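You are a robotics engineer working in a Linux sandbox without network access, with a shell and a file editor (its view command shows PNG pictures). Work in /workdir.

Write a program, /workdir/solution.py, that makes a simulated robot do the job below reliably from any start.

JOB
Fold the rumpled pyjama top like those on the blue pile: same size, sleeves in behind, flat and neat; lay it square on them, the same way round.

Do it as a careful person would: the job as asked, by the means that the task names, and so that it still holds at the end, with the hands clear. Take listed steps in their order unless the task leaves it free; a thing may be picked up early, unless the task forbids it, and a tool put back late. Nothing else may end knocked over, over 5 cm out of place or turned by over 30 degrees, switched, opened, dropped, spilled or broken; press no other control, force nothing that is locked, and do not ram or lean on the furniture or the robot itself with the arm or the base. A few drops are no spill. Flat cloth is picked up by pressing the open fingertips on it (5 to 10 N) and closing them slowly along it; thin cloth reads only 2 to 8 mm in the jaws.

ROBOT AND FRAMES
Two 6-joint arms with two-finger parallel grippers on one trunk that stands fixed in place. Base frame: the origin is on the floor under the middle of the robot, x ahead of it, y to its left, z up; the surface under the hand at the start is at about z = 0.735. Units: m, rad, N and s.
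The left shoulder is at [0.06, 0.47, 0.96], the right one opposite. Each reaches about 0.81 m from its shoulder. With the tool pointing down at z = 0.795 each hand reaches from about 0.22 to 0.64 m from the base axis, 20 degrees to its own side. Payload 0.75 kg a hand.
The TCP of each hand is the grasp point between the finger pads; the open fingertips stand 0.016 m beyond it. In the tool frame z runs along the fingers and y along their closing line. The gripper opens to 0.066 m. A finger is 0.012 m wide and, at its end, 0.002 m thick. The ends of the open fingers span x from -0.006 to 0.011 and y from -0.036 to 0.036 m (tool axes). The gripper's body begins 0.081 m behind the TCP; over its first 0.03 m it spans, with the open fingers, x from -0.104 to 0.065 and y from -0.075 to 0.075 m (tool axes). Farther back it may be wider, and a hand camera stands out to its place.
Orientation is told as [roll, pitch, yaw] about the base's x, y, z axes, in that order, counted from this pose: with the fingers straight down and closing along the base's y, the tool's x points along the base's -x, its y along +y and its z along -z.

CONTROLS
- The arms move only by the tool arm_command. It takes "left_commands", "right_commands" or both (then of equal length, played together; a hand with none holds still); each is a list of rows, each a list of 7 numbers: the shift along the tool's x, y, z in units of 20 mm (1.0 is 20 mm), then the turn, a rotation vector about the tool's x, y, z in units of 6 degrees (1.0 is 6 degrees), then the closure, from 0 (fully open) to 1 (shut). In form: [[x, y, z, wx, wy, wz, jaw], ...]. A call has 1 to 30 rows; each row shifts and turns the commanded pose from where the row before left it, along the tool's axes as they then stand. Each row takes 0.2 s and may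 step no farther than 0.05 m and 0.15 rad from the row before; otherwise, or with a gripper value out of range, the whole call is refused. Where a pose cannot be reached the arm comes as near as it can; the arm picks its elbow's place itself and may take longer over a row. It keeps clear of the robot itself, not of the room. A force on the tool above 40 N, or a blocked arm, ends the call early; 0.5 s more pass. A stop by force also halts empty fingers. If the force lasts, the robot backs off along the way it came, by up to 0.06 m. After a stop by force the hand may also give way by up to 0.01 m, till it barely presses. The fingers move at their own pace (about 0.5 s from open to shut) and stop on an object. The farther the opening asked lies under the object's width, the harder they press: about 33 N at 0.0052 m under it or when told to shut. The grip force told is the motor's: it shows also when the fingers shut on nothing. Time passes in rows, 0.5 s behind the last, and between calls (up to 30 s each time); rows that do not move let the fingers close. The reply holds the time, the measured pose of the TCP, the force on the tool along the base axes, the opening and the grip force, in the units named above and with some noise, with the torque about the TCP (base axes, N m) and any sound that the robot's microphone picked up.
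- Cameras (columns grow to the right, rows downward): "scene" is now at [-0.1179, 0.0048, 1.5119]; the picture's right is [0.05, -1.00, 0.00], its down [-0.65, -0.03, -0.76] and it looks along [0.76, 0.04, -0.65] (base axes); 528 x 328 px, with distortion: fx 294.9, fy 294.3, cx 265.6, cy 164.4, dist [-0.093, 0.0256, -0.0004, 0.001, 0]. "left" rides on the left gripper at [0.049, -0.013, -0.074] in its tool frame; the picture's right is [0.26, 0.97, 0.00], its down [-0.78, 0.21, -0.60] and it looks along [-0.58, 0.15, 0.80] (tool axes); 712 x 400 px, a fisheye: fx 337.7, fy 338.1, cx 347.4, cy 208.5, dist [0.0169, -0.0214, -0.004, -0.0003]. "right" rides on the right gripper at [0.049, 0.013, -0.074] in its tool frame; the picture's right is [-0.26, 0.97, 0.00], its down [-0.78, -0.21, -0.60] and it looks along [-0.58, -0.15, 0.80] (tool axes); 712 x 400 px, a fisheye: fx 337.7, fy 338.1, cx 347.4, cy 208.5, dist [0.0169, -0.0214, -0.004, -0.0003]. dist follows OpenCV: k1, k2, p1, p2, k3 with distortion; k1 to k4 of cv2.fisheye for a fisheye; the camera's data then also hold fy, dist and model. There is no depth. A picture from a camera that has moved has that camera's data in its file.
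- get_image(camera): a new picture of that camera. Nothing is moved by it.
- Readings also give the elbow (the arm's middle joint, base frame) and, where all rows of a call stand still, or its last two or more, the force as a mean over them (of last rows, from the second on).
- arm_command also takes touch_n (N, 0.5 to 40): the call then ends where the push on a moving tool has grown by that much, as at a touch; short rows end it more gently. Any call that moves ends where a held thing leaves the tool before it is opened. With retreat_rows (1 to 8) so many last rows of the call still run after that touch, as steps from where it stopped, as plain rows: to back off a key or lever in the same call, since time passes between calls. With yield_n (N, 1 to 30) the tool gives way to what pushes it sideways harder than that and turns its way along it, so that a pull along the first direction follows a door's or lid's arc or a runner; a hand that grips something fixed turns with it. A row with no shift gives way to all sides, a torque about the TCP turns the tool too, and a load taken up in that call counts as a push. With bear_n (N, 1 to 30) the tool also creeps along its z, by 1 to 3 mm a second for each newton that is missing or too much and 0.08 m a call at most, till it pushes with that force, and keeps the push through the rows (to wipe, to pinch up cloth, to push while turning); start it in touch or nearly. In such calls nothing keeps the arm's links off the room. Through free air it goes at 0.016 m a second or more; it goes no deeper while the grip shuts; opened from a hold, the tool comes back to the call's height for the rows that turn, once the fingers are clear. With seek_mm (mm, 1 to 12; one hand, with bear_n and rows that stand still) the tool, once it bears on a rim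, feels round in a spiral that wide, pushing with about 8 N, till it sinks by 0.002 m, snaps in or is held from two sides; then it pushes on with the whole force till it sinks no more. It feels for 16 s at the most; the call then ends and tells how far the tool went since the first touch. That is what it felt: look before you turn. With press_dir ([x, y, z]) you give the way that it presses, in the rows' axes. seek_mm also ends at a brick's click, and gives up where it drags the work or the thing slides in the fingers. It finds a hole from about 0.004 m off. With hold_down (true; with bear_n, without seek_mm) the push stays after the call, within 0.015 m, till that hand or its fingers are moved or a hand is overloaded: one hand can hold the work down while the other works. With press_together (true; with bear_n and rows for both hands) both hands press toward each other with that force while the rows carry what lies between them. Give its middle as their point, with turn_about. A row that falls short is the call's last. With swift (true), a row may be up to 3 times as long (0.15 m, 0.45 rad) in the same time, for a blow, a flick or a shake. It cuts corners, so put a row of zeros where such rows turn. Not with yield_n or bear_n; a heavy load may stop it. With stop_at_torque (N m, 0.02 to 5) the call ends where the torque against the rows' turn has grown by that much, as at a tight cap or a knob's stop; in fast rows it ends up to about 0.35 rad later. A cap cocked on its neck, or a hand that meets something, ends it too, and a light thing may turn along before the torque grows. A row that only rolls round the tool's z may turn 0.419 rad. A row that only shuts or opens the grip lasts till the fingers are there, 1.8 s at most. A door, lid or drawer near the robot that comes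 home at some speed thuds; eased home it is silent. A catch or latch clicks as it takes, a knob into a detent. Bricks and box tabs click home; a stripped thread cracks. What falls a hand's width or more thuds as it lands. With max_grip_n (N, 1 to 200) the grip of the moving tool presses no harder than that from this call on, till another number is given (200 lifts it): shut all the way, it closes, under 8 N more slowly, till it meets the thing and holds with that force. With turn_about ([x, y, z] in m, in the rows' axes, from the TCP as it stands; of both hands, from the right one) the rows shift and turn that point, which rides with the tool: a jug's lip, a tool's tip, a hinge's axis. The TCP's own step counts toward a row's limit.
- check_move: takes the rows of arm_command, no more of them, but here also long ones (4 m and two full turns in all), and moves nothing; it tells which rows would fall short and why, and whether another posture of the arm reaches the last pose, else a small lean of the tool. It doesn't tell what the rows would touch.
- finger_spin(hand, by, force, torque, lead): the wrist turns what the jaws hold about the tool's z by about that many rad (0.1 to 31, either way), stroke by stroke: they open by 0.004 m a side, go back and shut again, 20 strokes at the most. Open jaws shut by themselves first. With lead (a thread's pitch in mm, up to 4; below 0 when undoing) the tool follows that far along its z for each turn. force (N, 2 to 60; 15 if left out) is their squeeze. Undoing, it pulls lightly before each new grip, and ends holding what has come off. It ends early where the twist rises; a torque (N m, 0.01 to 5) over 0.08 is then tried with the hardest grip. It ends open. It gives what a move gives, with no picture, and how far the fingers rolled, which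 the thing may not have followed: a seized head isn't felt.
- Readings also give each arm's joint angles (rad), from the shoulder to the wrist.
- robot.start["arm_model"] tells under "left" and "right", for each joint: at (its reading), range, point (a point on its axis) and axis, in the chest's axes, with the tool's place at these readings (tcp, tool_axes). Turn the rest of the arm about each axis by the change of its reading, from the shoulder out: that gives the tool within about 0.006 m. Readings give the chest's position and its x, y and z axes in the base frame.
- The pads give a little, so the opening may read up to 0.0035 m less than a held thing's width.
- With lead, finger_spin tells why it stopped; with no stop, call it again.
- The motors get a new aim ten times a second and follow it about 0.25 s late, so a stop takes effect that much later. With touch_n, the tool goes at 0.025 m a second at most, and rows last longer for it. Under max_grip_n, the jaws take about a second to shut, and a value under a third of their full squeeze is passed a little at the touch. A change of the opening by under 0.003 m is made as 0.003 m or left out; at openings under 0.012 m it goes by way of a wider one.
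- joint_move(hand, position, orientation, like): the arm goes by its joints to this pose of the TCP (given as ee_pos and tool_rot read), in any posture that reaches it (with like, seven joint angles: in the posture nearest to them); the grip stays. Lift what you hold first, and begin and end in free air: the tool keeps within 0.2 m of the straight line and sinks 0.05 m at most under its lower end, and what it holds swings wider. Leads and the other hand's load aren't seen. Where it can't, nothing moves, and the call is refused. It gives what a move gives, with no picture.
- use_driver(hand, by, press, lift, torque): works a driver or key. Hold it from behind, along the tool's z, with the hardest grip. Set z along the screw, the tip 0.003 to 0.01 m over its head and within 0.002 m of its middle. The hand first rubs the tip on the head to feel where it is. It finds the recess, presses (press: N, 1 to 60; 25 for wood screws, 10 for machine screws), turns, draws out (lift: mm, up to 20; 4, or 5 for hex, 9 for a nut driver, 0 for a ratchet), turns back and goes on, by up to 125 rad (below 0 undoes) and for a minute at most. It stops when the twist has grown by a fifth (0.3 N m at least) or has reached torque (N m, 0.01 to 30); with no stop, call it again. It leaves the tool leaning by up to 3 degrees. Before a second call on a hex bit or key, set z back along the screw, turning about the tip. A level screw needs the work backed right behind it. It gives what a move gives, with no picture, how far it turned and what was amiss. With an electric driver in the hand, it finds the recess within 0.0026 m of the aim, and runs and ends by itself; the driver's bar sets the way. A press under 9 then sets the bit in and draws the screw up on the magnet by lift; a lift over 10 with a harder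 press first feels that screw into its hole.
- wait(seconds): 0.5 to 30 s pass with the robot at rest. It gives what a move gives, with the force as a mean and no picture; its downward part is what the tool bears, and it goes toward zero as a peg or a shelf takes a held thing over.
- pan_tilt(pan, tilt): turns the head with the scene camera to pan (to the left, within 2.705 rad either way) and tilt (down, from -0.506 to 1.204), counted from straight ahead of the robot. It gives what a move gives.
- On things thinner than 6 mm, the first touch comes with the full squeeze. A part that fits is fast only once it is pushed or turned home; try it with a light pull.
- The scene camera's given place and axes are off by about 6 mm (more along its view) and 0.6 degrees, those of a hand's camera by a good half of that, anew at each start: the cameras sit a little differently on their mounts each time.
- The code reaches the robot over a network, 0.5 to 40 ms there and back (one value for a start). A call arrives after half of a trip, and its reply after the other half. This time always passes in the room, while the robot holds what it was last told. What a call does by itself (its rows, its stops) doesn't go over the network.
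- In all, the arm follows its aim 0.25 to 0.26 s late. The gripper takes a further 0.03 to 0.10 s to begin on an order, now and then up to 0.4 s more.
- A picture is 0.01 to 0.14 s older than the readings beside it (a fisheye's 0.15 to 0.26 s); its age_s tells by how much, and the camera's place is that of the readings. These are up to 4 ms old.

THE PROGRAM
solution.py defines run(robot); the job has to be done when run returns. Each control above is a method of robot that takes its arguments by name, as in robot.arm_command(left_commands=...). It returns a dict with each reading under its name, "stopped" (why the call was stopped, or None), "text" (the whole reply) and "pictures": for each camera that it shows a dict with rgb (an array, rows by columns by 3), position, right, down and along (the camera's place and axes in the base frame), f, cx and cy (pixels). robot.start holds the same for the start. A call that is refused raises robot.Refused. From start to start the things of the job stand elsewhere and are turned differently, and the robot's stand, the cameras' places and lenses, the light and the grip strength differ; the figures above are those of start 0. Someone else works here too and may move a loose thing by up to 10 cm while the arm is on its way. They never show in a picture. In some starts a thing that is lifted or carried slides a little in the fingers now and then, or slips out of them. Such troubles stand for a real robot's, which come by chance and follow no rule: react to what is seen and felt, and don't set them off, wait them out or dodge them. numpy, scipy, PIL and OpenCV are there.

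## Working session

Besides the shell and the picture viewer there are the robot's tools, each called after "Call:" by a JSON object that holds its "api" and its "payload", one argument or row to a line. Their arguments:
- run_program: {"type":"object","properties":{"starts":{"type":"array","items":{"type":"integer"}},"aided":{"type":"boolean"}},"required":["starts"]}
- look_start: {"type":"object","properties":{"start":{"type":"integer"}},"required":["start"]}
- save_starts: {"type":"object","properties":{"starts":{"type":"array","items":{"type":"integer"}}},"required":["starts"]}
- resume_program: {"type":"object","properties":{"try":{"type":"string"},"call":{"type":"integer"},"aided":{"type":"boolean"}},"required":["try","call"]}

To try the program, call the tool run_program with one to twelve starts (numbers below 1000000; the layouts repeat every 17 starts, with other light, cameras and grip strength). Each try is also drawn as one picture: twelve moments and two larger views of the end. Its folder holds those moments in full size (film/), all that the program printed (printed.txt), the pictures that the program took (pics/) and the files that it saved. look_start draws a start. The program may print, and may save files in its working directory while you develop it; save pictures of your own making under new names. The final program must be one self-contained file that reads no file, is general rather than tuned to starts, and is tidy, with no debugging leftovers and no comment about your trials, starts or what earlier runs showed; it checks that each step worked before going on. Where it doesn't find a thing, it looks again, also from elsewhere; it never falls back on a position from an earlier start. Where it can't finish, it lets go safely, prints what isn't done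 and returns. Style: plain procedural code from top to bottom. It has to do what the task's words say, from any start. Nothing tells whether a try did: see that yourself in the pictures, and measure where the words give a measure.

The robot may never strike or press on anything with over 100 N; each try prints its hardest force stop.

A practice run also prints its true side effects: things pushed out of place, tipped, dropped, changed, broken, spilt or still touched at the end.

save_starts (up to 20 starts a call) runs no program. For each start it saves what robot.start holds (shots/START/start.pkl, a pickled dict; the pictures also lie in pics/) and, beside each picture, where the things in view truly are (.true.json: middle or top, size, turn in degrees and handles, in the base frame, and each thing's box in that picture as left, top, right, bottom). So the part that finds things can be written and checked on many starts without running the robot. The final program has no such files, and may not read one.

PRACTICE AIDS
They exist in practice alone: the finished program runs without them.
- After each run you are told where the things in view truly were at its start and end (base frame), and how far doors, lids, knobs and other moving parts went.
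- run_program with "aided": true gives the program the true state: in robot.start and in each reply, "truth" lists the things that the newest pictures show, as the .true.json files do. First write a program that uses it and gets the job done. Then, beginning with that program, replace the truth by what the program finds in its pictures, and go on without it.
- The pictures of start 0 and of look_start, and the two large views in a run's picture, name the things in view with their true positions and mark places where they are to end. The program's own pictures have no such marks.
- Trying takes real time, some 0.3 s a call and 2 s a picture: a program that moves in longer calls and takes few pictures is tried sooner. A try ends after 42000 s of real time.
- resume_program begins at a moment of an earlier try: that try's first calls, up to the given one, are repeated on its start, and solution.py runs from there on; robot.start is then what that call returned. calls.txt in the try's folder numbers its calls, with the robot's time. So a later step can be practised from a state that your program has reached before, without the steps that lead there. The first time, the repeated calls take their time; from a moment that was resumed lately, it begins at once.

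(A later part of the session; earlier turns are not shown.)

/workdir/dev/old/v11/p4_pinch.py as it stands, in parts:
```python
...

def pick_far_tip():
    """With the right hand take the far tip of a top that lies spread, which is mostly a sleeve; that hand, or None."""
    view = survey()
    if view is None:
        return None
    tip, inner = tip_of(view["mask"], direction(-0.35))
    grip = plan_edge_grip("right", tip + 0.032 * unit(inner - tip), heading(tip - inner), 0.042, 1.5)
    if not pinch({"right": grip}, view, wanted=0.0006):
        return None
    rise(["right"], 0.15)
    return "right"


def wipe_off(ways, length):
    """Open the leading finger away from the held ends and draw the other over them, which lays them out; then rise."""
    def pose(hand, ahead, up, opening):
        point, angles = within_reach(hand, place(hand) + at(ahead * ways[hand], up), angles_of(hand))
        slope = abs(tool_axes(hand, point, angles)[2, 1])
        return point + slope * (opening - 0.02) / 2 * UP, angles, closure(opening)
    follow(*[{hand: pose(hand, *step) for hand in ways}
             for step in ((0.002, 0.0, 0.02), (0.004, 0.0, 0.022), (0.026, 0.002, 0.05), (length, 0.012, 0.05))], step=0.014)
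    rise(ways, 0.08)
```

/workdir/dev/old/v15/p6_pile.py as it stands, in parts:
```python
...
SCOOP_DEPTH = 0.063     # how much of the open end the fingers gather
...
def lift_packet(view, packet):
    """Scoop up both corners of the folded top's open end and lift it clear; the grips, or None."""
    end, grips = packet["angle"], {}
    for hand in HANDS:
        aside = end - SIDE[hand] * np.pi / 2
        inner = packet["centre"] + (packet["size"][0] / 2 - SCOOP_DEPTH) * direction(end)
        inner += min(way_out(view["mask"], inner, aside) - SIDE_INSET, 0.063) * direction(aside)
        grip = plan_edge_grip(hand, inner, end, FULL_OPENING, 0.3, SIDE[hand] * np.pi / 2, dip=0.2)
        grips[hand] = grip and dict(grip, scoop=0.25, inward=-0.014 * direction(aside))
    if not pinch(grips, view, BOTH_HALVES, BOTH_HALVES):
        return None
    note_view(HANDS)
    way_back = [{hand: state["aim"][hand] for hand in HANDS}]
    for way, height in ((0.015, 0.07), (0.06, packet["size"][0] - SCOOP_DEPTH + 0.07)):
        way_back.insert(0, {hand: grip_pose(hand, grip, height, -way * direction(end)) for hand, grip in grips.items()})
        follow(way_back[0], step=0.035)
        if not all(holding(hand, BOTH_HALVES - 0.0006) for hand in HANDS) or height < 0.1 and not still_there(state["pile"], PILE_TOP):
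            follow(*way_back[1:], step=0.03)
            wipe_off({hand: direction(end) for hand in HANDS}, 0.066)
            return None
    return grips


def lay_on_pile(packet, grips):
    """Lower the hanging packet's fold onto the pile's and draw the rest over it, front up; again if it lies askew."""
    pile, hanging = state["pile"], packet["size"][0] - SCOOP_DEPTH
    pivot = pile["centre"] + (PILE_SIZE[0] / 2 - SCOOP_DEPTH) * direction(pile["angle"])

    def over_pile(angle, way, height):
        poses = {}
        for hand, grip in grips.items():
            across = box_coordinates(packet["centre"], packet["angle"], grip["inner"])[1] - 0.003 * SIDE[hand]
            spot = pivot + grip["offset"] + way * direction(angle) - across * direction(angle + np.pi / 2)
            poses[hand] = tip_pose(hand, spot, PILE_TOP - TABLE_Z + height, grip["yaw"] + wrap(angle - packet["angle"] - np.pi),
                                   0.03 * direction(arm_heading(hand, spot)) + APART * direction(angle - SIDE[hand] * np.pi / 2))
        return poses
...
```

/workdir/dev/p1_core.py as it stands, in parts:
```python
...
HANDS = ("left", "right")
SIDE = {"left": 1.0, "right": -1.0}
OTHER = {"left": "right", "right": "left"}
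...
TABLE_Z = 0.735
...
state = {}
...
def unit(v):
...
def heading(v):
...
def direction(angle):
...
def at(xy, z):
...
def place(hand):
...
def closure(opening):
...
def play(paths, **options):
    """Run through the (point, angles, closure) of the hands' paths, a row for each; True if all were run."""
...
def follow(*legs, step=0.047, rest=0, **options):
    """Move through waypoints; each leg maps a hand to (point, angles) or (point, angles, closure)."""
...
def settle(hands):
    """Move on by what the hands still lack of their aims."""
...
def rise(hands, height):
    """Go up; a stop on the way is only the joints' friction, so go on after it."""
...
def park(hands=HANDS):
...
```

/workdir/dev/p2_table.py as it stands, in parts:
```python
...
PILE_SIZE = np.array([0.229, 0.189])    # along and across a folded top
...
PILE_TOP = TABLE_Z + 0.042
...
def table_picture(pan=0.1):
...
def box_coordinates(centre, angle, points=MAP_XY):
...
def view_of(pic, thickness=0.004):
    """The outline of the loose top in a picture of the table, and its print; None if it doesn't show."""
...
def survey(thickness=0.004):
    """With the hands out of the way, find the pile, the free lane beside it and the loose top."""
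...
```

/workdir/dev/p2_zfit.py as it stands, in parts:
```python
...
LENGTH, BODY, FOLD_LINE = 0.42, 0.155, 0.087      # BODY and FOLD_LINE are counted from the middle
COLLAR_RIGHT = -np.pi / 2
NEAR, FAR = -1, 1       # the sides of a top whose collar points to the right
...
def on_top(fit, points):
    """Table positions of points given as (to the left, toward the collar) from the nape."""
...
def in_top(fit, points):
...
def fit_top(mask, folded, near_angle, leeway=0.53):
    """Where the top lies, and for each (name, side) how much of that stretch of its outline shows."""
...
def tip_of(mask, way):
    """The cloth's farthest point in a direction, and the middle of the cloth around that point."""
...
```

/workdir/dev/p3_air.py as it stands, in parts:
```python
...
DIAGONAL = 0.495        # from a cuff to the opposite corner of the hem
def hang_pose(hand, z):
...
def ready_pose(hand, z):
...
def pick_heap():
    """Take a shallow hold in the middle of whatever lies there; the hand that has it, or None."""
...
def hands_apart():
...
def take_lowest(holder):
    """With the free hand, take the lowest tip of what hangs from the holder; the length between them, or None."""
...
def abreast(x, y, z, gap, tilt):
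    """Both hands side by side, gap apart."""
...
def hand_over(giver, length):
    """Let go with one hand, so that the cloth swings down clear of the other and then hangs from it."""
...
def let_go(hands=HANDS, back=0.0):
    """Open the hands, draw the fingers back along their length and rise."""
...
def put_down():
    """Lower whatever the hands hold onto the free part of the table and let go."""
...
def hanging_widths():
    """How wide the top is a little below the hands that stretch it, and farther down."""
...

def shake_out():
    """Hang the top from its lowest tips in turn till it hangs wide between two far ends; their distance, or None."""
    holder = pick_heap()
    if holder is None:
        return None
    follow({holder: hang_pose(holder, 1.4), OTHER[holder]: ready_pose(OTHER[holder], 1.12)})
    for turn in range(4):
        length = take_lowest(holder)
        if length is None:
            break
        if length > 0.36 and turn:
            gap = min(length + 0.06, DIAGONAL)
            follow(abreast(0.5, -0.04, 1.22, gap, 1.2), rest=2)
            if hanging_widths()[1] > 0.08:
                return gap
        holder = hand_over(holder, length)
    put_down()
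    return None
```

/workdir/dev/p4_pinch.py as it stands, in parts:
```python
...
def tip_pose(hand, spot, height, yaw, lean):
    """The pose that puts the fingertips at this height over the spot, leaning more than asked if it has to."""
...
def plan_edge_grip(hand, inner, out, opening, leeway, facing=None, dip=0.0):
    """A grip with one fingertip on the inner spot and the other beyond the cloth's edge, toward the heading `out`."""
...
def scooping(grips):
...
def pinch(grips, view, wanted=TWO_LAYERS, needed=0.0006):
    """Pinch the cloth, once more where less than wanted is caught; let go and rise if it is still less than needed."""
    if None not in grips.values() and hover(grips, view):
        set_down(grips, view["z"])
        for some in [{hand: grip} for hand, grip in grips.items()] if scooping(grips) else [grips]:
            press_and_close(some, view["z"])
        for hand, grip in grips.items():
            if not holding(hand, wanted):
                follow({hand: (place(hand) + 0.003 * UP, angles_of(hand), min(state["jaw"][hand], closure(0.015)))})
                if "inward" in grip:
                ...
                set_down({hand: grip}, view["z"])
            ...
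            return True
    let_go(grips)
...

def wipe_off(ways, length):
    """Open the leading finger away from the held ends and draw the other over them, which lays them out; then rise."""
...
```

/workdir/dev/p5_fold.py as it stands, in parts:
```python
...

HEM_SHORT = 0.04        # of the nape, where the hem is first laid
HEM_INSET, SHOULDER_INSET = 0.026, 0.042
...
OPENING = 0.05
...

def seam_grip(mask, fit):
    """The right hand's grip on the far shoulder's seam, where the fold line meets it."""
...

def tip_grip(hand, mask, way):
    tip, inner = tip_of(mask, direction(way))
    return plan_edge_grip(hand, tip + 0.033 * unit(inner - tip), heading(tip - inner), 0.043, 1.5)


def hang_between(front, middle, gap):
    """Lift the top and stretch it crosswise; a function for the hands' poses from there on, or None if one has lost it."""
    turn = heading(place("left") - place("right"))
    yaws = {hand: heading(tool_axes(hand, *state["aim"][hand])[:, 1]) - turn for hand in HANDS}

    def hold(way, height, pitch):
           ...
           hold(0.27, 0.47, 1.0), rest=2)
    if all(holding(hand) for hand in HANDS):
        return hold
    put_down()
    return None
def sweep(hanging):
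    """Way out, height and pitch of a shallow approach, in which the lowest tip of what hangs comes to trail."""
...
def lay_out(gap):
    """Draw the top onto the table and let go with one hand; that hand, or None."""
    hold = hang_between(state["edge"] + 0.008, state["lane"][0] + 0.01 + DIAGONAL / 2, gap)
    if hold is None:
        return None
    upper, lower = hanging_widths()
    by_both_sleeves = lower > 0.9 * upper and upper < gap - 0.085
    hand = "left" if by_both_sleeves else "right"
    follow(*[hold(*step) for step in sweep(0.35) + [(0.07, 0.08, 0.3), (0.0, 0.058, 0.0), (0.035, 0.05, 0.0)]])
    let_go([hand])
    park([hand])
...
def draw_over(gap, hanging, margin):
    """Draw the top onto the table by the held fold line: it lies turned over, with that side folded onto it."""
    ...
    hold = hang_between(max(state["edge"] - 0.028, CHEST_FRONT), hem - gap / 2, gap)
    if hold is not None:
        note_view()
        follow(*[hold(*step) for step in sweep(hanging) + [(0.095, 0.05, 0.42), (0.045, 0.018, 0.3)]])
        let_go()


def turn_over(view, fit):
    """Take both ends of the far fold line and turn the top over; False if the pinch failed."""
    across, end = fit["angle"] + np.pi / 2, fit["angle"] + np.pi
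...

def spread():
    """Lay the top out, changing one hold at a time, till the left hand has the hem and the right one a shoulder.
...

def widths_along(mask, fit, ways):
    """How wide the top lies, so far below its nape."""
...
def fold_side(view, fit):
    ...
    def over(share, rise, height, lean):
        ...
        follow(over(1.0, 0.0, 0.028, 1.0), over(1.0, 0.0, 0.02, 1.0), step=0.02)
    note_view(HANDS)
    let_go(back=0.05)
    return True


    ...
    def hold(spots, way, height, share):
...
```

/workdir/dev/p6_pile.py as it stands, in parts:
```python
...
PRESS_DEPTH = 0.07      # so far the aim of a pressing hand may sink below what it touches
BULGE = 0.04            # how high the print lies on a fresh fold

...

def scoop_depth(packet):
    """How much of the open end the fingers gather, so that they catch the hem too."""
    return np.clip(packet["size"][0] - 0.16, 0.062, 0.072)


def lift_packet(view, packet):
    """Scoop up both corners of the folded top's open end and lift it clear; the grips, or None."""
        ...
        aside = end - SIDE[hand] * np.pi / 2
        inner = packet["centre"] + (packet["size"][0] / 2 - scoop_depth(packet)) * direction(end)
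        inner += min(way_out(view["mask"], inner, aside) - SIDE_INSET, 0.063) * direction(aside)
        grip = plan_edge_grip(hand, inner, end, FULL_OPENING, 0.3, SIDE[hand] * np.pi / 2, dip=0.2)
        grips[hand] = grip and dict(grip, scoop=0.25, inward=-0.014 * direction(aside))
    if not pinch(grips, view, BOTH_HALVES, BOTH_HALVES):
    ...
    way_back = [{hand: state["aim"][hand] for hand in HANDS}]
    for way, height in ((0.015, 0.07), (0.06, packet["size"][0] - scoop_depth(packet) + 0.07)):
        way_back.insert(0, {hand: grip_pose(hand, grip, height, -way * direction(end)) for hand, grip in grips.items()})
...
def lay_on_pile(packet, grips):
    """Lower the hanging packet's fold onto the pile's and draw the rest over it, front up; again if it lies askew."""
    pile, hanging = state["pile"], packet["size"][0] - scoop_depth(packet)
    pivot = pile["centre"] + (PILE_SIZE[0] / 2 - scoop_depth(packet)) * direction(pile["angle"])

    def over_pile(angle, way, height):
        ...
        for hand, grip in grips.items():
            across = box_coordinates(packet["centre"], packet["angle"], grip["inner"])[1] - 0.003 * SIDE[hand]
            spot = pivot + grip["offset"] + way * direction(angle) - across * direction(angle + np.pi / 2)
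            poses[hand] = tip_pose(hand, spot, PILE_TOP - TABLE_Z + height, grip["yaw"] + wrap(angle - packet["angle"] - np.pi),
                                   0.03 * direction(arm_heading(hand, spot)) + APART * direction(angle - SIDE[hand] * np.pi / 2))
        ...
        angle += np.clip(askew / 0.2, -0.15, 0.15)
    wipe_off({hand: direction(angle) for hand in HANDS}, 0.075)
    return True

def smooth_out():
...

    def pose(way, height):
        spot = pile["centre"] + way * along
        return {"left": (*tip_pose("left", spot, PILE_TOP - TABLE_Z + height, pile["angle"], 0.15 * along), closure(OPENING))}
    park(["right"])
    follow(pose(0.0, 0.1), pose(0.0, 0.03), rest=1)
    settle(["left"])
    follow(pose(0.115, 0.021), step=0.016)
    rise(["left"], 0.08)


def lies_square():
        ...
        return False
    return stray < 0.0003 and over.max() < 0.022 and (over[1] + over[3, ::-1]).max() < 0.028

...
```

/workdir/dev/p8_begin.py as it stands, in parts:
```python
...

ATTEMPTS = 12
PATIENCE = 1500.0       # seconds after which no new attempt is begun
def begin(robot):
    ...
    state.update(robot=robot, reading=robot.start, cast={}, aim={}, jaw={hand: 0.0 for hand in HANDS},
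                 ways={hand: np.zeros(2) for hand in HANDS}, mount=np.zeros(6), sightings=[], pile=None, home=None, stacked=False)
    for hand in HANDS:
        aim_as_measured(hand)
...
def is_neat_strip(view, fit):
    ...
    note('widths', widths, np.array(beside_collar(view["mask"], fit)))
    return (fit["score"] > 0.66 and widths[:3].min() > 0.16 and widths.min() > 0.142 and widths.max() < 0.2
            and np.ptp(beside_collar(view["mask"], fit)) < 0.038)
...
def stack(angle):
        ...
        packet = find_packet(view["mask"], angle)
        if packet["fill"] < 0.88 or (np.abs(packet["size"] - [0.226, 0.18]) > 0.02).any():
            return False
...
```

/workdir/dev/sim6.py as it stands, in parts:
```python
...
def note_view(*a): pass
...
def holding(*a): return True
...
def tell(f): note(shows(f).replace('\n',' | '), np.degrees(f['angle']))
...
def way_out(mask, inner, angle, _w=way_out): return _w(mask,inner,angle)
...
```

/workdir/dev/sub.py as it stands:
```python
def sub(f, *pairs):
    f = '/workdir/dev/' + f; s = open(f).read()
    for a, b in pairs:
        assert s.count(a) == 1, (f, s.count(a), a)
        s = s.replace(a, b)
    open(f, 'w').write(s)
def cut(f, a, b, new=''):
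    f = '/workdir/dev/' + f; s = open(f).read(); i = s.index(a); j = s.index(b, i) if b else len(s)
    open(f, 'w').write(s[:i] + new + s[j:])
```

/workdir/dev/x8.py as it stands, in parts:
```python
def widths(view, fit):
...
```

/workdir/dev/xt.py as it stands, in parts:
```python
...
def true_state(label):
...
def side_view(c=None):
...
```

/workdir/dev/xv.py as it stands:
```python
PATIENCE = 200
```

```bash
cd /workdir/dev; cat > ly.py <<'E'
# ly.py RUN... : lays with the left hand holding: where it is in the fit, truth
import re,sys,glob,numpy as np
names=['hemA','hemB','slvA','slvB','nape']
for r in sys.argv[1:]:
  for run in sorted(glob.glob(f'/workdir/runs/{int(r):03d}_start*')):
    armed=False; line=None; pos={}
    for l in open(run+'/log.txt'):
        for m in re.finditer(r' ([lr])\[([^\]]*)\] e\[',l): pos[m.group(1)]=np.array([float(x) for x in m.group(2).split()])
        m=re.search(r"pic \['(\w+_scene)'\](.*)",l)
        if m:
            nums=[float(x) for x in re.findall(r'-?\d+\.?\d*',m.group(2).split('pile')[0])]
            if len(nums)>=15: T=np.array(nums[:15]).reshape(5,3)
        if re.search(r'< lay_out.*-> right',l): armed=True
        m=re.search(r' fit (\S+) \[(.*?)\] (\S+)',l)
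        if m and line: print(line,'next',m.group(1),'SP' if sp else ''); line=None
        if '< spread' in l: sp='True' in l
        if m and armed:
            armed=False; sp=False; n=np.array(m.group(2).split(),float); a=np.radians(float(m.group(3))); d=pos['l'][:2]-n
            sh=dict(re.findall(r'(\w+-?1):(\S+)',l))
            line=f"{run[14:]:13s} t{l.split()[0][:-2]:4s} {m.group(1)} ang {m.group(3):4s} hand {d@[-np.sin(a),np.cos(a)]:6.3f} {d@[np.cos(a),np.sin(a)]:6.3f} sho{sh['sho1']} sle{sh['sle1']} sid{sh['sid1']} nec{sh['nec1']}/{sh['nec-1']} | {names[np.linalg.norm(T-pos['l'],axis=1).argmin()]} far {names[2+T[2:4,0].argmax()]} nape err {np.linalg.norm(T[4,:2]-n)*1000:.0f}"
    if line: print(line)
E
python3 ly.py 40 41 44 45 46 47
```

```text
040_start36   t55   0.49 ang -46  hand  0.131 -0.385 sho1.0 sle1.0 sid0.7 nec1.0/1.0 | hemB far slvA nape err 7 next 0.70 SP
040_start36   t286  0.27 ang -57  hand  0.142 -0.336 sho1.0 sle0.8 sid0.0 nec1.0/0.7 | hemB far slvA nape err 4 next 0.31 
040_start36   t352  0.37 ang -42  hand  0.144 -0.378 sho1.0 sle1.0 sid0.7 nec1.0/0.3 | hemA far slvB nape err 11 next 0.76 SP
040_start39   t63   0.47 ang -47  hand  0.136 -0.361 sho1.0 sle1.0 sid0.8 nec1.0/1.0 | hemB far slvA nape err 12 next 0.65 SP
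040_start41   t58   0.55 ang -46  hand  0.125 -0.426 sho1.0 sle1.0 sid0.9 nec1.0/0.8 | hemB far slvA nape err 27 next 0.74 SP
040_start41   t302  0.21 ang -95  hand -0.166 -0.427 sho0.0 sle0.0 sid0.0 nec0.0/0.0 | slvB far slvA nape err 338
040_start43   t56   0.55 ang -39  hand  0.147 -0.374 sho1.0 sle1.0 sid0.8 nec1.0/1.0 | hemB far slvA nape err 11 next 0.65 SP
040_start46   t56   0.49 ang -43  hand  0.126 -0.378 sho1.0 sle1.0 sid0.7 nec1.0/1.0 | hemB far slvA nape err 15 next 0.64 SP
040_start46   t338  0.34 ang -44  hand  0.171 -0.334 sho1.0 sle0.9 sid0.2 nec1.0/1.0 | hemB far slvA nape err 2 next 0.23 
040_start46   t358  0.23 ang -60  hand -0.016 -0.418 sho0.0 sle0.0 sid0.0 nec0.0/0.9 | hemB far slvB nape err 238 next 0.38 
040_start46   t379  0.38 ang -47  hand  0.157 -0.335 sho1.0 sle1.0 sid0.4 nec1.0/1.0 | hemB far slvA nape err 4 next 0.37 SP
041_start51   t59   0.45 ang -42  hand  0.155 -0.373 sho1.0 sle1.0 sid0.5 nec1.0/1.0 | hemB far slvA nape err 9 next 0.68 SP
041_start54   t55   0.46 ang -45  hand  0.145 -0.374 sho1.0 sle1.0 sid0.6 nec1.0/1.0 | hemB far slvA nape err 2 next 0.77 SP
041_start54   t276  0.43 ang -40  hand  0.167 -0.372 sho1.0 sle1.0 sid0.6 nec1.0/1.0 | hemA far slvB nape err 1 next 0.72 SP
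041_start55   t86   0.34 ang -41  hand  0.188 -0.310 sho1.0 sle1.0 sid0.3 nec1.0/1.0 | hemB far slvA nape err 8 next 0.31 
041_start55   t108  0.31 ang -102 hand -0.063 -0.377 sho1.0 sle1.0 sid0.3 nec1.0/0.5 | hemB far slvB nape err 9 next 0.40 
041_start55   t130  0.40 ang -32  hand  0.192 -0.289 sho1.0 sle1.0 sid0.3 nec1.0/1.0 | hemB far slvA nape err 5 next 0.22 
041_start55   t152  0.22 ang -60  hand -0.033 -0.395 sho0.0 sle0.0 sid0.0 nec0.0/0.6 | hemB far slvB nape err 264 next 0.33 
041_start55   t292  0.51 ang -39  hand  0.160 -0.342 sho1.0 sle1.0 sid0.6 nec1.0/1.0 | hemA far slvB nape err 9 next 0.61 SP
041_start56   t73   0.41 ang -46  hand  0.170 -0.366 sho1.0 sle1.0 sid0.6 nec1.0/1.0 | hemB far slvA nape err 12 next 0.72 SP
041_start58   t74   0.55 ang -45  hand  0.156 -0.385 sho1.0 sle1.0 sid0.7 nec1.0/0.9 | hemB far slvA nape err 19 next 0.70 SP
041_start63   t71   0.45 ang -43  hand  0.167 -0.371 sho1.0 sle1.0 sid0.6 nec1.0/1.0 | hemB far slvA nape err 4 next 0.74 SP
044_start69   t60   0.45 ang -42  hand  0.154 -0.364 sho1.0 sle1.0 sid0.5 nec1.0/1.0 | hemB far slvA nape err 12 next 0.68 SP
044_start72   t57   0.38 ang -49  hand  0.149 -0.398 sho1.0 sle1.0 sid0.7 nec1.0/0.9 | hemB far slvA nape err 15 next 0.65 SP
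044_start74   t56   0.55 ang -40  hand  0.141 -0.366 sho1.0 sle1.0 sid0.6 nec1.0/1.0 | hemB far slvA nape err 14 next 0.75 SP
044_start76   t55   0.47 ang -41  hand  0.148 -0.371 sho1.0 sle1.0 sid0.7 nec1.0/1.0 | hemB far slvA nape err 21 next 0.69 SP
044_start78   t68   0.42 ang -42  hand  0.174 -0.365 sho1.0 sle1.0 sid0.6 nec1.0/1.0 | hemB far slvA nape err 2 next 0.81 SP
044_start79   t70   0.42 ang -43  hand  0.168 -0.360 sho1.0 sle1.0 sid0.5 nec1.0/1.0 | hemB far slvA nape err 1 next 0.72 SP
045_start70   t56   0.40 ang -42  hand  0.171 -0.363 sho1.0 sle1.0 sid0.5 nec1.0/1.0 | hemB far slvA nape err 6 next 0.38 
045_start70   t104  0.24 ang -21  hand  0.134 -0.241 sho0.6 sle0.0 sid0.2 nec0.0/0.7 | hemA far slvB nape err 277 next 0.47 
045_start70   t201  0.35 ang -44  hand  0.172 -0.350 sho1.0 sle1.0 sid0.4 nec1.0/1.0 | hemB far slvA nape err 4 next 0.31 
045_start70   t245  0.31 ang -57  hand  0.130 -0.349 sho1.0 sle0.8 sid0.4 nec1.0/1.0 | hemA far slvB nape err 9 next 0.29 
045_start75   t57   0.47 ang -44  hand  0.158 -0.395 sho1.0 sle1.0 sid0.6 nec1.0/1.0 | hemB far slvA nape err 10 next 0.82 SP
045_start75   t204  0.40 ang -46  hand  0.175 -0.363 sho1.0 sle1.0 sid0.6 nec1.0/1.0 | hemB far slvA nape err 13 next 0.66 SP
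045_start81   t172  0.55 ang -36  hand  0.171 -0.362 sho1.0 sle1.0 sid0.7 nec1.0/0.8 | hemA far slvB nape err 14 next 0.67 SP
045_start82   t67   0.63 ang -44  hand  0.131 -0.380 sho1.0 sle1.0 sid0.8 nec1.0/1.0 | hemB far slvA nape err 21 next 0.84 SP
045_start83   t68   0.44 ang -39  hand  0.153 -0.359 sho1.0 sle1.0 sid0.6 nec1.0/1.0 | hemB far slvA nape err 18 next 0.65 SP
045_start84   t54   0.42 ang -47  hand  0.155 -0.368 sho1.0 sle1.0 sid0.6 nec1.0/1.0 | hemB far slvA nape err 15 next 0.65 SP
046_start85   t55   0.45 ang -44  hand  0.163 -0.363 sho1.0 sle1.0 sid0.6 nec1.0/1.0 | hemB far slvA nape err 13 next 0.71 SP
046_start87   t64   0.44 ang -44  hand  0.161 -0.369 sho1.0 sle1.0 sid0.8 nec1.0/0.9 | hemB far slvA nape err 6 next 0.71 SP
046_start89   t69   0.43 ang -44  hand  0.177 -0.348 sho1.0 sle1.0 sid0.5 nec1.0/1.0 | hemB far slvA nape err 21 next 0.66 SP
046_start90   t64   0.43 ang -41  hand  0.160 -0.360 sho1.0 sle1.0 sid0.6 nec1.0/1.0 | hemB far slvA nape err 15 next 0.76 SP
046_start90   t207  0.22 ang -101 hand -0.155 -0.413 sho0.0 sle0.0 sid0.0 nec0.0/0.9 | hemB far slvA nape err 56 next 0.20 
046_start90   t229  0.20 ang -47  hand  0.141 -0.365 sho0.0 sle0.0 sid0.8 nec0.0/0.8 | hemB far slvA nape err 92 next 0.21 
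046_start90   t251  0.21 ang -18  hand  0.193 -0.187 sho0.0 sle0.3 sid0.0 nec1.0/0.8 | hemB far slvA nape err 222 next 0.24 
046_start92   t67   0.53 ang -43  hand  0.174 -0.392 sho1.0 sle1.0 sid0.7 nec0.9/0.9 | hemB far slvA nape err 12 next 0.77 SP
046_start97   t86   0.18 ang -96  hand -0.134 -0.420 sho0.0 sle0.0 sid0.0 nec0.0/0.0 | hemB far slvA nape err 251 next 0.18 
046_start97   t153  0.31 ang -41  hand  0.197 -0.290 sho1.0 sle0.9 sid0.1 nec1.0/1.0 | hemB far slvA nape err 8 next 0.22 
046_start97   t176  0.22 ang -59  hand -0.023 -0.402 sho0.0 sle0.0 sid0.0 nec0.0/0.7 | hemB far slvB nape err 253 next 0.26 
046_start97   t197  0.26 ang -14  hand  0.198 -0.197 sho1.0 sle0.3 sid0.0 nec0.8/1.0 | hemB far slvA nape err 89 next 0.14 
046_start97   t223  0.14 ang -82  hand -0.096 -0.508 sho0.0 sle0.0 sid0.0 nec0.0/0.0 | hemB far slvB nape err 226
047_start106  t56   0.36 ang -50  hand  0.153 -0.356 sho1.0 sle1.0 sid0.5 nec1.0/0.7 | hemB far slvA nape err 10 next 0.71 SP
047_start109  t57   0.48 ang -45  hand  0.151 -0.401 sho1.0 sle1.0 sid0.7 nec1.0/1.0 | hemB far slvA nape err 12 next 0.81 SP
047_start86   t58   0.40 ang -44  hand  0.165 -0.386 sho1.0 sle1.0 sid0.6 nec1.0/1.0 | hemB far slvA nape err 2 next 0.86 SP
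047_start86   t349  0.40 ang -33  hand  0.200 -0.307 sho1.0 sle1.0 sid0.3 nec1.0/1.0 | hemB far slvA nape err 5 next 0.69 SP
047_start88   t61   0.42 ang -45  hand  0.153 -0.377 sho1.0 sle1.0 sid0.6 nec1.0/1.0 | hemB far slvA nape err 7 next 0.77 SP
047_start88   t226  0.33 ang -44  hand  0.199 -0.317 sho1.0 sle1.0 sid0.2 nec1.0/1.0 | hemB far slvA nape err 6 next 0.25 
047_start88   t249  0.25 ang -99  hand -0.148 -0.413 sho0.0 sle0.0 sid0.4 nec0.0/0.0 | hemB far slvB nape err 120 next 0.38 
047_start88   t271  0.38 ang -39  hand  0.165 -0.286 sho1.0 sle1.0 sid0.2 nec1.0/1.0 | hemB far slvA nape err 4 next 0.37 
047_start94   t57   0.46 ang -43  hand  0.149 -0.371 sho1.0 sle1.0 sid0.6 nec1.0/1.0 | hemB far slvA nape err 17 next 0.76 SP
047_start94   t316  0.20 ang -106 hand -0.028 -0.435 sho0.7 sle0.0 sid0.8 nec0.1/0.0 | hemB far slvA nape err 150 next 0.20 
047_start94   t339  0.20 ang -10  hand  0.189 -0.410 sho0.0 sle0.0 sid0.2 nec0.0/0.0 | hemB far slvB nape err 375 next 0.20 
047_start94   t361  0.20 ang -91  hand  0.104 -0.407 sho0.9 sle0.4 sid0.8 nec0.0/0.0 | hemB far slvA nape err 218 next 0.21 
047_start96   t60   0.42 ang -42  hand  0.173 -0.353 sho1.0 sle1.0 sid0.5 nec1.0/1.0 | hemB far slvA nape err 6 next 0.72 SP
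047_start96   t349  0.19 ang -104 hand -0.182 -0.431 sho0.0 sle0.0 sid0.0 nec0.0/0.5 | hemA far slvB nape err 110 next 0.17 
047_start96   t371  0.17 ang -108 hand -0.175 -0.419 sho0.0 sle0.0 sid0.0 nec0.0/1.0 | hemA far slvB nape err 71 next 0.17 
047_start96   t391  0.17 ang -105 hand -0.160 -0.423 sho0.0 sle0.0 sid0.0 nec0.0/0.9 | hemA far slvB nape err 87 next 0.17 
```

```bash
cd /workdir/dev; mkdir -p old/v16; cp p*_*.py old/v16/; cat > /tmp/e.py <<'E'
from sub import *
cut('p3_air.py','def shake_out():','ZZZ_END','') if 0 else None
s=open('p3_air.py').read(); i=s.index('def shake_out():')
open('p3_air.py','w').write(s[:i]+'''def shake_out(holder, by_tip):
    """Hang the top from its lowest tips in turn till it hangs wide between two far ends; their distance, or None."""
    follow({holder: hang_pose(holder, 1.5 if by_tip else 1.4), OTHER[holder]: ready_pose(OTHER[holder], 1.12)})
    for turns_left in (2, 1, 0) if by_tip else (3, 2, 1, 0):
        length = take_lowest(holder)
        if length is None:
            break
        gap = min(length + 0.06, DIAGONAL)
        if turns_left < 3:
            follow(abreast(0.5, -0.04, 1.22, gap, 1.2), rest=2)
            if not turns_left or length > 0.385 and hanging_widths()[1] > 0.12:
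                return gap
        holder = hand_over(holder, length)
    return None
''')
cut('p5_fold.py','def spread():','def widths_along','''def pick_far_tip():
    """Take the farthest corner of a top that lies spread; the hand that has it, or None."""
    view = survey()
    for hand in ("right", "left") if view else ():
        grip = tip_grip(hand, view["mask"], 0.0)
        if grip and pinch({hand: grip}, view):
            rise([hand], 0.15)
            return hand
        park()
    return None


def spread():
    """Lay the top out, changing the holds, till the left hand has the hem and the right one a shoulder.

    True if it was then drawn onto the table with its collar to the right."""
    by_tip = state.pop("drawn_out", False) and pick_far_tip()
    holder = by_tip or pick_heap()
    gap = holder and shake_out(holder, by_tip)
    for lays_left in (3, 2, 1, 0):
        hand, gap = gap and lay_out(gap), None
        for _ in range(2):
            view = hand and view_of(table_picture())
            if not view:
                break
            fit = fit_top(view["mask"], (), COLLAR_RIGHT + 0.47, 0.8)
            tell(fit)
            far_sleeve = min(fit["shows"][name, FAR] for name in ("neck", "shoulder", "sleeve")) > 0.6
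            if hand == "right" and far_sleeve and fit["score"] > 0.25 and in_top(fit, place("left")[:2])[1] < -0.27:
                if fit["shows"]["hem", FAR] > 0.7:
                    let_go(["left"])
                    return turn_over(view, fit)
                if pinch({hand: seam_grip(view["mask"], fit)}, view):
                    draw_over(0.378, 0.355, 0.035)
                    return True
            elif lays_left and pinch({hand: tip_grip(hand, view["mask"], 0.6 if hand == "left" else 0.0)}, view):
                if hand == "left":
                    gap = min(hands_apart() + 0.025, DIAGONAL - 0.015)
                else:
                    let_go(["left"])
                    park(["left"])
                    rise([hand], 0.15)
                    gap = shake_out(hand, True)
                break
    put_down()
    return False


''')
sub('p5_fold.py',
('''        let_go()


def turn_over''','''        let_go()
        state["drawn_out"] = True


def turn_over'''),
('''def tip_grip(hand, mask, way):
    tip, inner = tip_of(mask, direction(way))
    return plan_edge_grip(hand, tip + 0.033 * unit(inner - tip), heading(tip - inner), 0.043, 1.5)
''','''def tip_grip(hand, mask, way):
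    """A grip on the cloth's farthest corner toward a heading, or more to the hand's own side if it can't have that one."""
    for angle in way + SIDE[hand] * np.arange(0, 1.0, 0.2):
        tip, inner = tip_of(mask, direction(angle))
        grip = plan_edge_grip(hand, tip + 0.033 * unit(inner - tip), heading(tip - inner), 0.043, 1.5)
        if grip and np.linalg.norm(at(tip, TABLE_Z) - place(OTHER[hand])) > 0.2:
            return grip
    return None
'''),
('HEM_SHORT = 0.04 ','HEM_SHORT = 0.05 '),
('- 0.017\n','- 0.028\n'),
('''    note_view(HANDS)
    let_go(back=0.05)
''','''    note_view(HANDS)
    let_go(back=0.05)
    state["drawn_out"] = False
'''))
E
PYTHONPATH=. python3 /tmp/e.py; grep -n "lay_out" -B3 -A12 /workdir/runs/047_start96/log.txt | grep -E "^[0-9]+. 3(4[89]|5[0-9])" | cut -c1-240
```

```text
327- 349.7  3853   #226 9  r[ 0.242 -0.499  1.032] e[2. 1. 2.] F[ 3.  1. -6.] w65.9 q4=-0.0
328: 349.7  3853 < lay_out (0.433) -> right
329- 349.7  3854   #227 pic ['252_scene'] [[0.281, 0.211, 0.784], [0.413, 0.055, 0.739], [0.3, -0.257, 0.774], [0.42, 0.026, 0.736]] [0.284, -0.187, 0.737] 0.3 pile (0.458, 0.368, 0.766, -12.0) (0.468, 0.367, 0.745, -15.0)
330- 349.7  3854 fit 0.19 [ 0.364 -0.263] -104 [1.    0.982] hem-1:0.3 hem1:0.0 nec-1:0.5 nec1:0.0 sho-1:0.5 sho1:0.0 sid-1:1.0 sid1:0.0 sle-1:0.0 sle1:0.0 lane [-0.274  0.254] mount [-0.002  0.003 -0.001 -0.001 -0.     0.005]
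331- 353.3  3880   #228 14  r[ 0.337 -0.222  0.793] e[-4. -3. -3.] F[2. 2. 5.] w42.9 q4=0.0
332- 353.3  3881   #229 pic ['254_right'] [[0.281, 0.211, 0.784], [0.413, 0.055, 0.739], [0.3, -0.257, 0.774], [0.42, 0.026, 0.736]] [0.284, -0.187, 0.737] 0.3
333- 353.3  3881 < find_again (<pic>, {pic:<pic>, mask:<(380, 581)>, print:<(380, 581)>, hidden:<(380, 581)>, z:0.738}, [ 0.34  -0.221]) -> [-0.006  0.008]
334- 354.5  3891   #230 3  r[ 0.333 -0.211  0.757] e[1. 1. 4.] F[-5. -6. 12.] w42.9 q4=0.0
335- 357.8  3926   #231 11  r[ 0.333 -0.209  0.755] e[0. 3. 2.] F[-8. -6. 12.] w4.8 q4=0.0
336- 357.8  3926 < pinch ({right:{spot:[ 0.332 -0.212], yaw:1.115, lean:[0. 0.], out:[ 0.898 -0.44 ], dip:0.000, opening:0.043, cost:0.000, inner:[ 0.32  -0.211], offset:[-0.0 -> True
```

```bash
cd /workdir/dev; cat > /tmp/e.py <<'E'
from sub import *
cut('p5_fold.py','def tip_grip(','def hang_between','''def tip_grip(hand, mask, way):
    tip, inner = tip_of(mask, direction(way))
    return plan_edge_grip(hand, tip + 0.033 * unit(inner - tip), heading(tip - inner), 0.043, 1.5)


''')
cut('p5_fold.py','def pick_far_tip():','def widths_along','''def pick_far_tip():
    """Take the farthest corner of a top that was drawn onto the table; the hand that has it, or None."""
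    view = survey()
    for hand in ("right", "left") if view else ():
        grip = tip_grip(hand, view["mask"], 0.0)
        if grip and pinch({hand: grip}, view):
            rise([hand], 0.15)
            return hand
        park()
    return None


def regrip(hand):
    """Take a new hold on the laid-out top while the other hand keeps its own; "hem", "shoulder", "turned" or None."""
    for _ in range(2):
        view = view_of(table_picture())
        if view is None:
            break
        if hand == "left":
            if pinch({hand: tip_grip(hand, view["mask"], 0.6)}, view):
                return "hem"
            continue
        fit = fit_top(view["mask"], (), COLLAR_RIGHT + 0.47, 0.8)
        tell(fit)
        far_sleeve = min(fit["shows"][name, FAR] for name in ("neck", "shoulder", "sleeve")) > 0.6
        if not far_sleeve or fit["score"] < 0.25 or in_top(fit, place("left")[:2])[1] > -0.27:
            break
        if fit["shows"]["hem", FAR] > 0.7:
            let_go(["left"])
            return "turned" if turn_over(view, fit) else None
        if pinch({hand: seam_grip(view["mask"], fit)}, view):
            return "shoulder"
    return None


def spread():
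    """Shake the top out and lay it down till the left hand has the hem and the right one a shoulder.

    True if it was then drawn onto the table with its collar to the right."""
    by_tip = state.pop("drawn_out", False) and pick_far_tip()
    holder = by_tip or pick_heap()
    gap = holder and shake_out(holder, by_tip)
    for _ in range(2):
        hand = gap and lay_out(gap)
        taken = hand and regrip(hand)
        if taken == "shoulder":
            draw_over(0.378, 0.355, 0.035)
        if taken != "hem":
            break
        gap = min(hands_apart() + 0.025, DIAGONAL - 0.015)
    put_down()
    return taken in ("shoulder", "turned")


''')
E
PYTHONPATH=. python3 /tmp/e.py; grep -c "hem1:\(0.[89]\|1.0\)" /dev/null; python3 - <<'E'
import glob,re
for f in sorted(glob.glob('/workdir/runs/04*/log.txt')):
    L=open(f).read().split('\n')
    for i,l in enumerate(L):
        if '< lay_out' in l and 'right' in l:
            for k in L[i:i+4]:
                if ' fit ' in k and float(re.search(r' hem1:(\S+)',k).group(1))>0.5: print(f,k[:200])
E
```

```text
0
/workdir/runs/040_start41/log.txt   58.5   729 fit 0.55 [ 0.493 -0.112] -46 [1.002 1.   ] hem-1:0.0 hem1:0.6 nec-1:0.8 nec1:1.0 sho-1:1.0 sho1:1.0 sid-1:0.2 sid1:0.9 sle-1:0.3 sle1:1.0 lane [-0.222  0.318] mount [0. 0. 0. 0. 0. 0.]
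/workdir/runs/047_start94/log.txt  339.1  3626 fit 0.20 [ 0.664 -0.114] -10 [1.004 0.973] hem-1:0.7 hem1:0.9 nec-1:0.0 nec1:0.0 sho-1:0.0 sho1:0.0 sid-1:0.8 sid1:0.2 sle-1:0.0 sle1:0.0 lane [-0.272  0.32 ] mount [ 0.006 -0.008  0.001 
```

```bash
cd /workdir/dev; cat > /tmp/e.py <<'E'
from sub import *
cut('p5_fold.py','def seam_grip(','def tip_grip','''def seam_grip(mask):
    """The right hand's grip where the fold line meets the far shoulder's seam, if the left hand has the hem below it."""
    fit = fit_top(mask, (), COLLAR_RIGHT + 0.47, 0.8)
    tell(fit)
    across, along = in_top(fit, place("left")[:2])
    if min(fit["shows"][name, FAR] for name in ("neck", "shoulder", "sleeve")) < 0.6 or across < 0.05 or along > -0.27:
        return None
    spot, out = on_top(fit, (FOLD_LINE + 0.013, -0.058)), fit["angle"] + 0.25
    return plan_edge_grip("right", spot + (way_out(mask, spot, out) - 0.033) * direction(out), out, 0.043, 0.7)


''')
cut('p5_fold.py','def regrip(','def widths_along','''def regrip(hand):
    """While the other hand keeps its hold on the laid-out top, the left takes the hem or the right a shoulder."""
    for _ in range(2):
        park([hand])
        view = view_of(table_picture())
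        grip = view and (tip_grip(hand, view["mask"], 0.6) if hand == "left" else seam_grip(view["mask"]))
        if grip and pinch({hand: grip}, view):
            return True
    let_go([OTHER[hand]])
    return False


def spread():
    """Shake the top out, lay it down and change the holds; True if it was then drawn out with its collar to the right."""
    by_tip = state["drawn_out"] and pick_far_tip()
    holder = by_tip or pick_heap()
    state["drawn_out"] = False
    gap = holder and shake_out(holder, by_tip)
    hand = gap and lay_out(gap)
    if hand == "left":
        hand = regrip(hand) and lay_out(min(hands_apart() + 0.025, DIAGONAL - 0.015))
    return hand == "right" and regrip(hand) and draw_over(0.378, 0.355, 0.035)


''')
sub('p5_fold.py',
('''    if hold is not None:
        note_view()
        follow(*[hold(*step) for step in sweep(hanging) + [(0.095, 0.05, 0.42), (0.045, 0.018, 0.3)]])
        let_go()
        state["drawn_out"] = True
''','''    if hold is None:
        return False
    note_view()
    follow(*[hold(*step) for step in sweep(hanging) + [(0.095, 0.05, 0.42), (0.045, 0.018, 0.3)]])
    let_go()
    return True
'''),
('''    if all(holding(hand) for hand in HANDS):
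        return hold
''','''    state["drawn_out"] = all(holding(hand) for hand in HANDS)
    if state["drawn_out"]:
        return hold
'''))
sub('p3_air.py',('''        holder = hand_over(holder, length)
    return None''','''        holder = hand_over(holder, length)
    put_down()
    return None'''))
sub('p8_begin.py',('home=None, stacked=False)','home=None,\n                 drawn_out=False, stacked=False)'),
('widths[:3].min() > 0.16','widths[:3].min() > 0.153 and widths.max() > 0.162'),
('''(np.abs(packet["size"] - [0.226, 0.18]) > 0.02).any()''','''(np.abs(packet["size"] - [0.23, 0.18]) > [0.023, 0.02]).any()'''),
('ATTEMPTS = 12','ATTEMPTS = 20'))
sub('p4_pinch.py',
('''            if not holding(hand, wanted):
                follow(''','''            for _ in range(1 + scooping(grips)):
                if holding(hand, wanted):
                    break
                follow('''),
('once more where','again where'))
sub('p6_pile.py',
('''def scoop_depth(packet):
    """How much of the open end the fingers gather, so that they catch the hem too."""
    return np.clip(packet["size"][0] - 0.16, 0.062, 0.072)


''',''),
('BULGE = 0.04 ','SCOOP_DEPTH = 0.069     # so much of the open end is gathered, to catch the hem too\nBULGE = 0.04 '),
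('''packet["size"][0] / 2 - scoop_depth(packet))''','''packet["size"][0] / 2 - SCOOP_DEPTH)'''),
('inward=-0.014 * direction(aside))','inward=-0.008 * direction(aside) - 0.01 * direction(end))'),
('''packet["size"][0] - scoop_depth(packet) + 0.07''','''packet["size"][0]'''),
('''    pile, hanging = state["pile"], packet["size"][0] - scoop_depth(packet)
    pivot = pile["centre"] + (PILE_SIZE[0] / 2 - scoop_depth(packet)) * direction(pile["angle"])
''','''    pile, hanging = state["pile"], packet["size"][0] - SCOOP_DEPTH
    pivot = pile["centre"] + (PILE_SIZE[0] / 2 - SCOOP_DEPTH) * direction(pile["angle"])
'''),
('''            across = box_coordinates(packet["centre"], packet["angle"], grip["inner"])[1] - 0.003 * SIDE[hand]
            spot = pivot + grip["offset"] + way * direction(angle) - across * direction(angle + np.pi / 2)
            poses[hand] = tip_pose(hand, spot, PILE_TOP - TABLE_Z + height, grip''','''            along, across = box_coordinates(packet["centre"], packet["angle"], grip["inner"])
            share = (along + packet["size"][0] / 2) / hanging
            spot = (pivot + grip["offset"] + (share * (way + hanging) - hanging) * direction(angle)
                    + (0.003 * SIDE[hand] - across) * direction(angle + np.pi / 2))
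            poses[hand] = tip_pose(hand, spot, PILE_TOP - TABLE_Z + share * height, grip'''),
('''    wipe_off({hand: direction(angle) for hand in HANDS}, 0.075)
''','''    wipe_off({"left": direction(angle + 0.1), "right": direction(angle - 0.3)}, 0.08)
'''),
('''    def pose(way, height):
        spot = pile["centre"] + way * along
        return {"left": (*tip_pose("left", spot, PILE_TOP - TABLE_Z + height, pile["angle"], 0.15 * along), closure(OPENING))}
    park(["right"])
    follow(pose(0.0, 0.1), pose(0.0, 0.03), rest=1)
    settle(["left"])
    follow(pose(0.115, 0.021), step=0.016)
    rise(["left"], 0.08)
''','''    def pose(way, aside, height):
        spot = pile["centre"] + way * along + aside * direction(pile["angle"] + np.pi / 2)
        return {"left": (*tip_pose("left", spot, PILE_TOP - TABLE_Z + height, pile["angle"], 0.15 * along), 0.0)}
    park(["right"])
    for aside in (0.02, -0.02):
        follow(pose(0.02, 0.5 * aside, 0.09), pose(0.02, 0.5 * aside, 0.03), rest=1)
        settle(["left"])
        follow(pose(0.125, aside, 0.018), step=0.016)
        rise(["left"], 0.07)
'''),
('over.max() < 0.022 and','over[0].max() < 0.036 and over[1:].max() < 0.022 and'))
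E
PYTHONPATH=. python3 /tmp/e.py; cat > x17.py <<'E'


def pat():
    pile = state["pile"]
    along = direction(pile["angle"])

    def pose(way, aside, height):
        spot = pile["centre"] + way * along + aside * direction(pile["angle"] + np.pi / 2)
        return (*tip_pose("left", spot, PILE_TOP - TABLE_Z + height, pile["angle"], (0.0, 0.0)), 0.0)
    follow({"left": pose(-0.08, 0.04, 0.12)})
    for aside in (0.042, 0.0, -0.042):
        follow({"left": pose(-0.08, aside, 0.06)}, {"left": pose(-0.08, aside, 0.012)}, step=0.025)
        play({"left": [pose(-0.08, aside, 0.012)] * 5}, bear_n=6.0)
        rise(["left"], 0.06)


_lies_square = lies_square
def lies_square():
    ok = _lies_square()
    true_state('smoothed'); side_view(); park()
    pat(); park(); true_state('patted'); side_view()
    return ok
E
echo "PATIENCE = 280" > xv.py; ./build.sh xt.py xv.py x17.py; python3 undef.py; cat fake.py | head -70; grep -n "scoop_depth" p*_*.py; ls sim*.py; tail -30 sim6.py
```

```text
unused ['ticket']
"""Kinematic stand-in for the robot: checks rows, reach and timing offline."""
import pickle, numpy as np
from scipy.spatial.transform import Rotation
DOWN = np.diag([-1.0, 1.0, -1.0])
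class Fake:
    class Refused(Exception): pass
    def __init__(s, start=0):
        s.start = pickle.load(open(f'/workdir/shots/{start}/start.pkl', 'rb'))
        s.r = dict(s.start); s.t = 0
        s.P = {h: (np.array(s.start[h + '_ee_pos']), Rotation.from_euler('xyz', s.start[h + '_tool_rot']).as_matrix() @ DOWN) for h in ('left', 'right')}
        s.trace = []
    def arm_command(s, **k):
        for h in s.P:
            rows = k.get(h + '_commands')
            if not rows: continue
            assert len(rows) <= 30
            p, R = s.P[h]
            for r in rows:
                d, w = np.array(r[:3]) * 0.02, np.array(r[3:6]) * np.radians(6)
                f = 3 if k.get('swift') else 1
                assert np.linalg.norm(d) <= 0.05 * f and np.linalg.norm(w) <= 0.15 * f and 0 <= r[6] <= 1, (d, w, r)
                p = p + R @ d; R = R @ Rotation.from_rotvec(w).as_matrix()
                sh = np.array([0.06, 0.47 if h == 'left' else -0.47, 0.96])
                assert np.linalg.norm(p - 0.2 * R[:, 2] - sh) < 0.604
                w = p - 0.2 * R[:, 2] - sh; d = np.linalg.norm(w); el = np.arcsin(w[2] / d); al = np.arccos(d / 0.606)
                u = w[:2] / np.linalg.norm(w[:2])
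                elbow = sh + 0.306 * np.append(u * np.cos(el + al), np.sin(el + al))
                fore = (w + sh - elbow) / np.linalg.norm(w + sh - elbow)
                n = np.array([-u[1], u[0], 0]); dn = np.cross(n, fore); t = R[:, 2]
                q4 = np.arctan2(t @ np.cross(fore, dn), t @ dn); n2 = Rotation.from_rotvec(q4 * fore).apply(n)
                q6 = np.arctan2(np.cross(n2, R[:, 1]) @ t, n2 @ R[:, 1])
                box = np.array([[x, y, z] for x in (-0.115, 0.065) for y in (-0.075, 0.075) for z in (-0.081, -0.13)]) @ R.T + p
                s.trace.append(dict(h=h, t=round(s.t, 1), p=p, elbow=abs(elbow[1]), q5=np.arccos(fore @ t), q4=abs(q4), q6=abs(q6), low=box[:, 2].min() - 0.735, wall=box[:, 1].max(), d=d, q2=el + al))
            s.P[h] = p, R; n = len(rows)
            s.r[h + '_ee_pos'] = list(p); s.r[h + '_tool_rot'] = list(Rotation.from_matrix(R @ DOWN).as_euler('xyz'))
            s.r[h + '_width'] = max(0.003, 0.066 * (1 - rows[-1][6]))
        s.t += 0.2 * n + 0.5
        s.r.update(t=s.t, stopped=None, text='')
        return dict(s.r)
    def pan_tilt(s, **k): s.t += 1; return dict(s.r)
    def get_image(s, camera): return dict(s.r, pictures=s.start['pictures'])
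    def report(s, label=''):
        out = []
        for k, f in (('elbow', max), ('q5', min), ('q4', max), ('q6', max), ('low', min), ('wall', max), ('q2', max)):
            if s.trace:
                r = f(s.trace, key=lambda r: r[k]); out.append(f"{k}={r[k]:.3f}{r['h'][0]}@{r['t']}")
        print(label.ljust(26), 't', round(s.t, 1), *out); s.trace = []
sim1.py
sim2.py
sim3.py
sim4.py
sim5.py
sim6.py
def plan_grip(*a, **k):
    g = _pg(*a, **k)
    if VERB: print('   grip', a[0], a[1], 'r', np.linalg.norm(a[1]-SHOULDER[a[0]][:2]).round(3), None if g is None else (round(np.degrees(g['yaw'])), g['lean'], round(np.degrees(heading(g['out'])))), 'closing', round(np.degrees(a[2])))
    return g
VERB = len(sys.argv) > 1
def tell(f): note(shows(f).replace('\n',' | '), np.degrees(f['angle']))
def second_look(v): return v
def cloth_map(v, z): return v['mask'], None

from scipy.spatial import cKDTree
def boxpts(x0,x1,y,z0,z1): return np.array([[a,b,c] for a in np.linspace(x0,x1,int((x1-x0)/0.008)+2) for b in np.linspace(-y,y,int(2*y/0.008)+2) for c in np.linspace(z0,z1,5)])
BOX=[(-0.104,0.07,0.03,-0.074,-0.13),(-0.03,0.03,0.075,-0.081,-0.11)]
G=np.vstack([boxpts(*b) for b in BOX])
def clearance(pl,pr):
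    P=G@tool_axes('left',*pl).T+pl[0]; Q=(P-pr[0])@tool_axes('right',*pr)
    return min(np.max([x0-Q[:,0],Q[:,0]-x1,np.abs(Q[:,1])-y,Q[:,2]-z0,z1-Q[:,2]],axis=0).min() for x0,x1,y,z0,z1 in BOX)
_rows=rows_for; C=[]
def rows_for(paths,pressing):
    if len(paths)==2: C.append(min(clearance(l[:2],r[:2]) for l,r in zip(paths['left'],paths['right'])))
    return _rows(paths,pressing)
def way_out(mask, inner, angle, _w=way_out): return _w(mask,inner,angle)
_pinch=pinch
def pinch(grips,*a):
    print('   ',{h:g and (round(np.degrees(g['yaw'])),round(np.linalg.norm(g['lean']),2),np.round(g['inner'],3).tolist()) for h,g in grips.items()},end=' '); return _pinch(grips,*a)
for edge, lane in ((0.25, (-0.268, 0.26)), (0.30, (-0.22, 0.3))):
    R = Fake(); begin(R); state.update(edge=edge, lane=lane); park(); R.trace = []
    for x,dy,ang,w in ((0.39,0,-86,0.92),(0.41,0,-86,0.92),(0.41,0,-93,0.92),(0.41,-0.03,-90,0.92),(0.41,0.01,-90,1.0)):
        fit = dict(nape=np.array([x,lane[0]+dy]), angle=np.radians(ang), scale=np.array([w,1]), folded=(NEAR,FAR))
        v=dict(mask=poly(fit,(NEAR,FAR)), pic={}, z=0.738); fit['scale']=np.ones(2); C.clear()
        print(edge,x,dy,ang,fold_hem_over(v, fit), np.round(np.array(C)*1000).astype(int)); park(); R.trace=[]
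```

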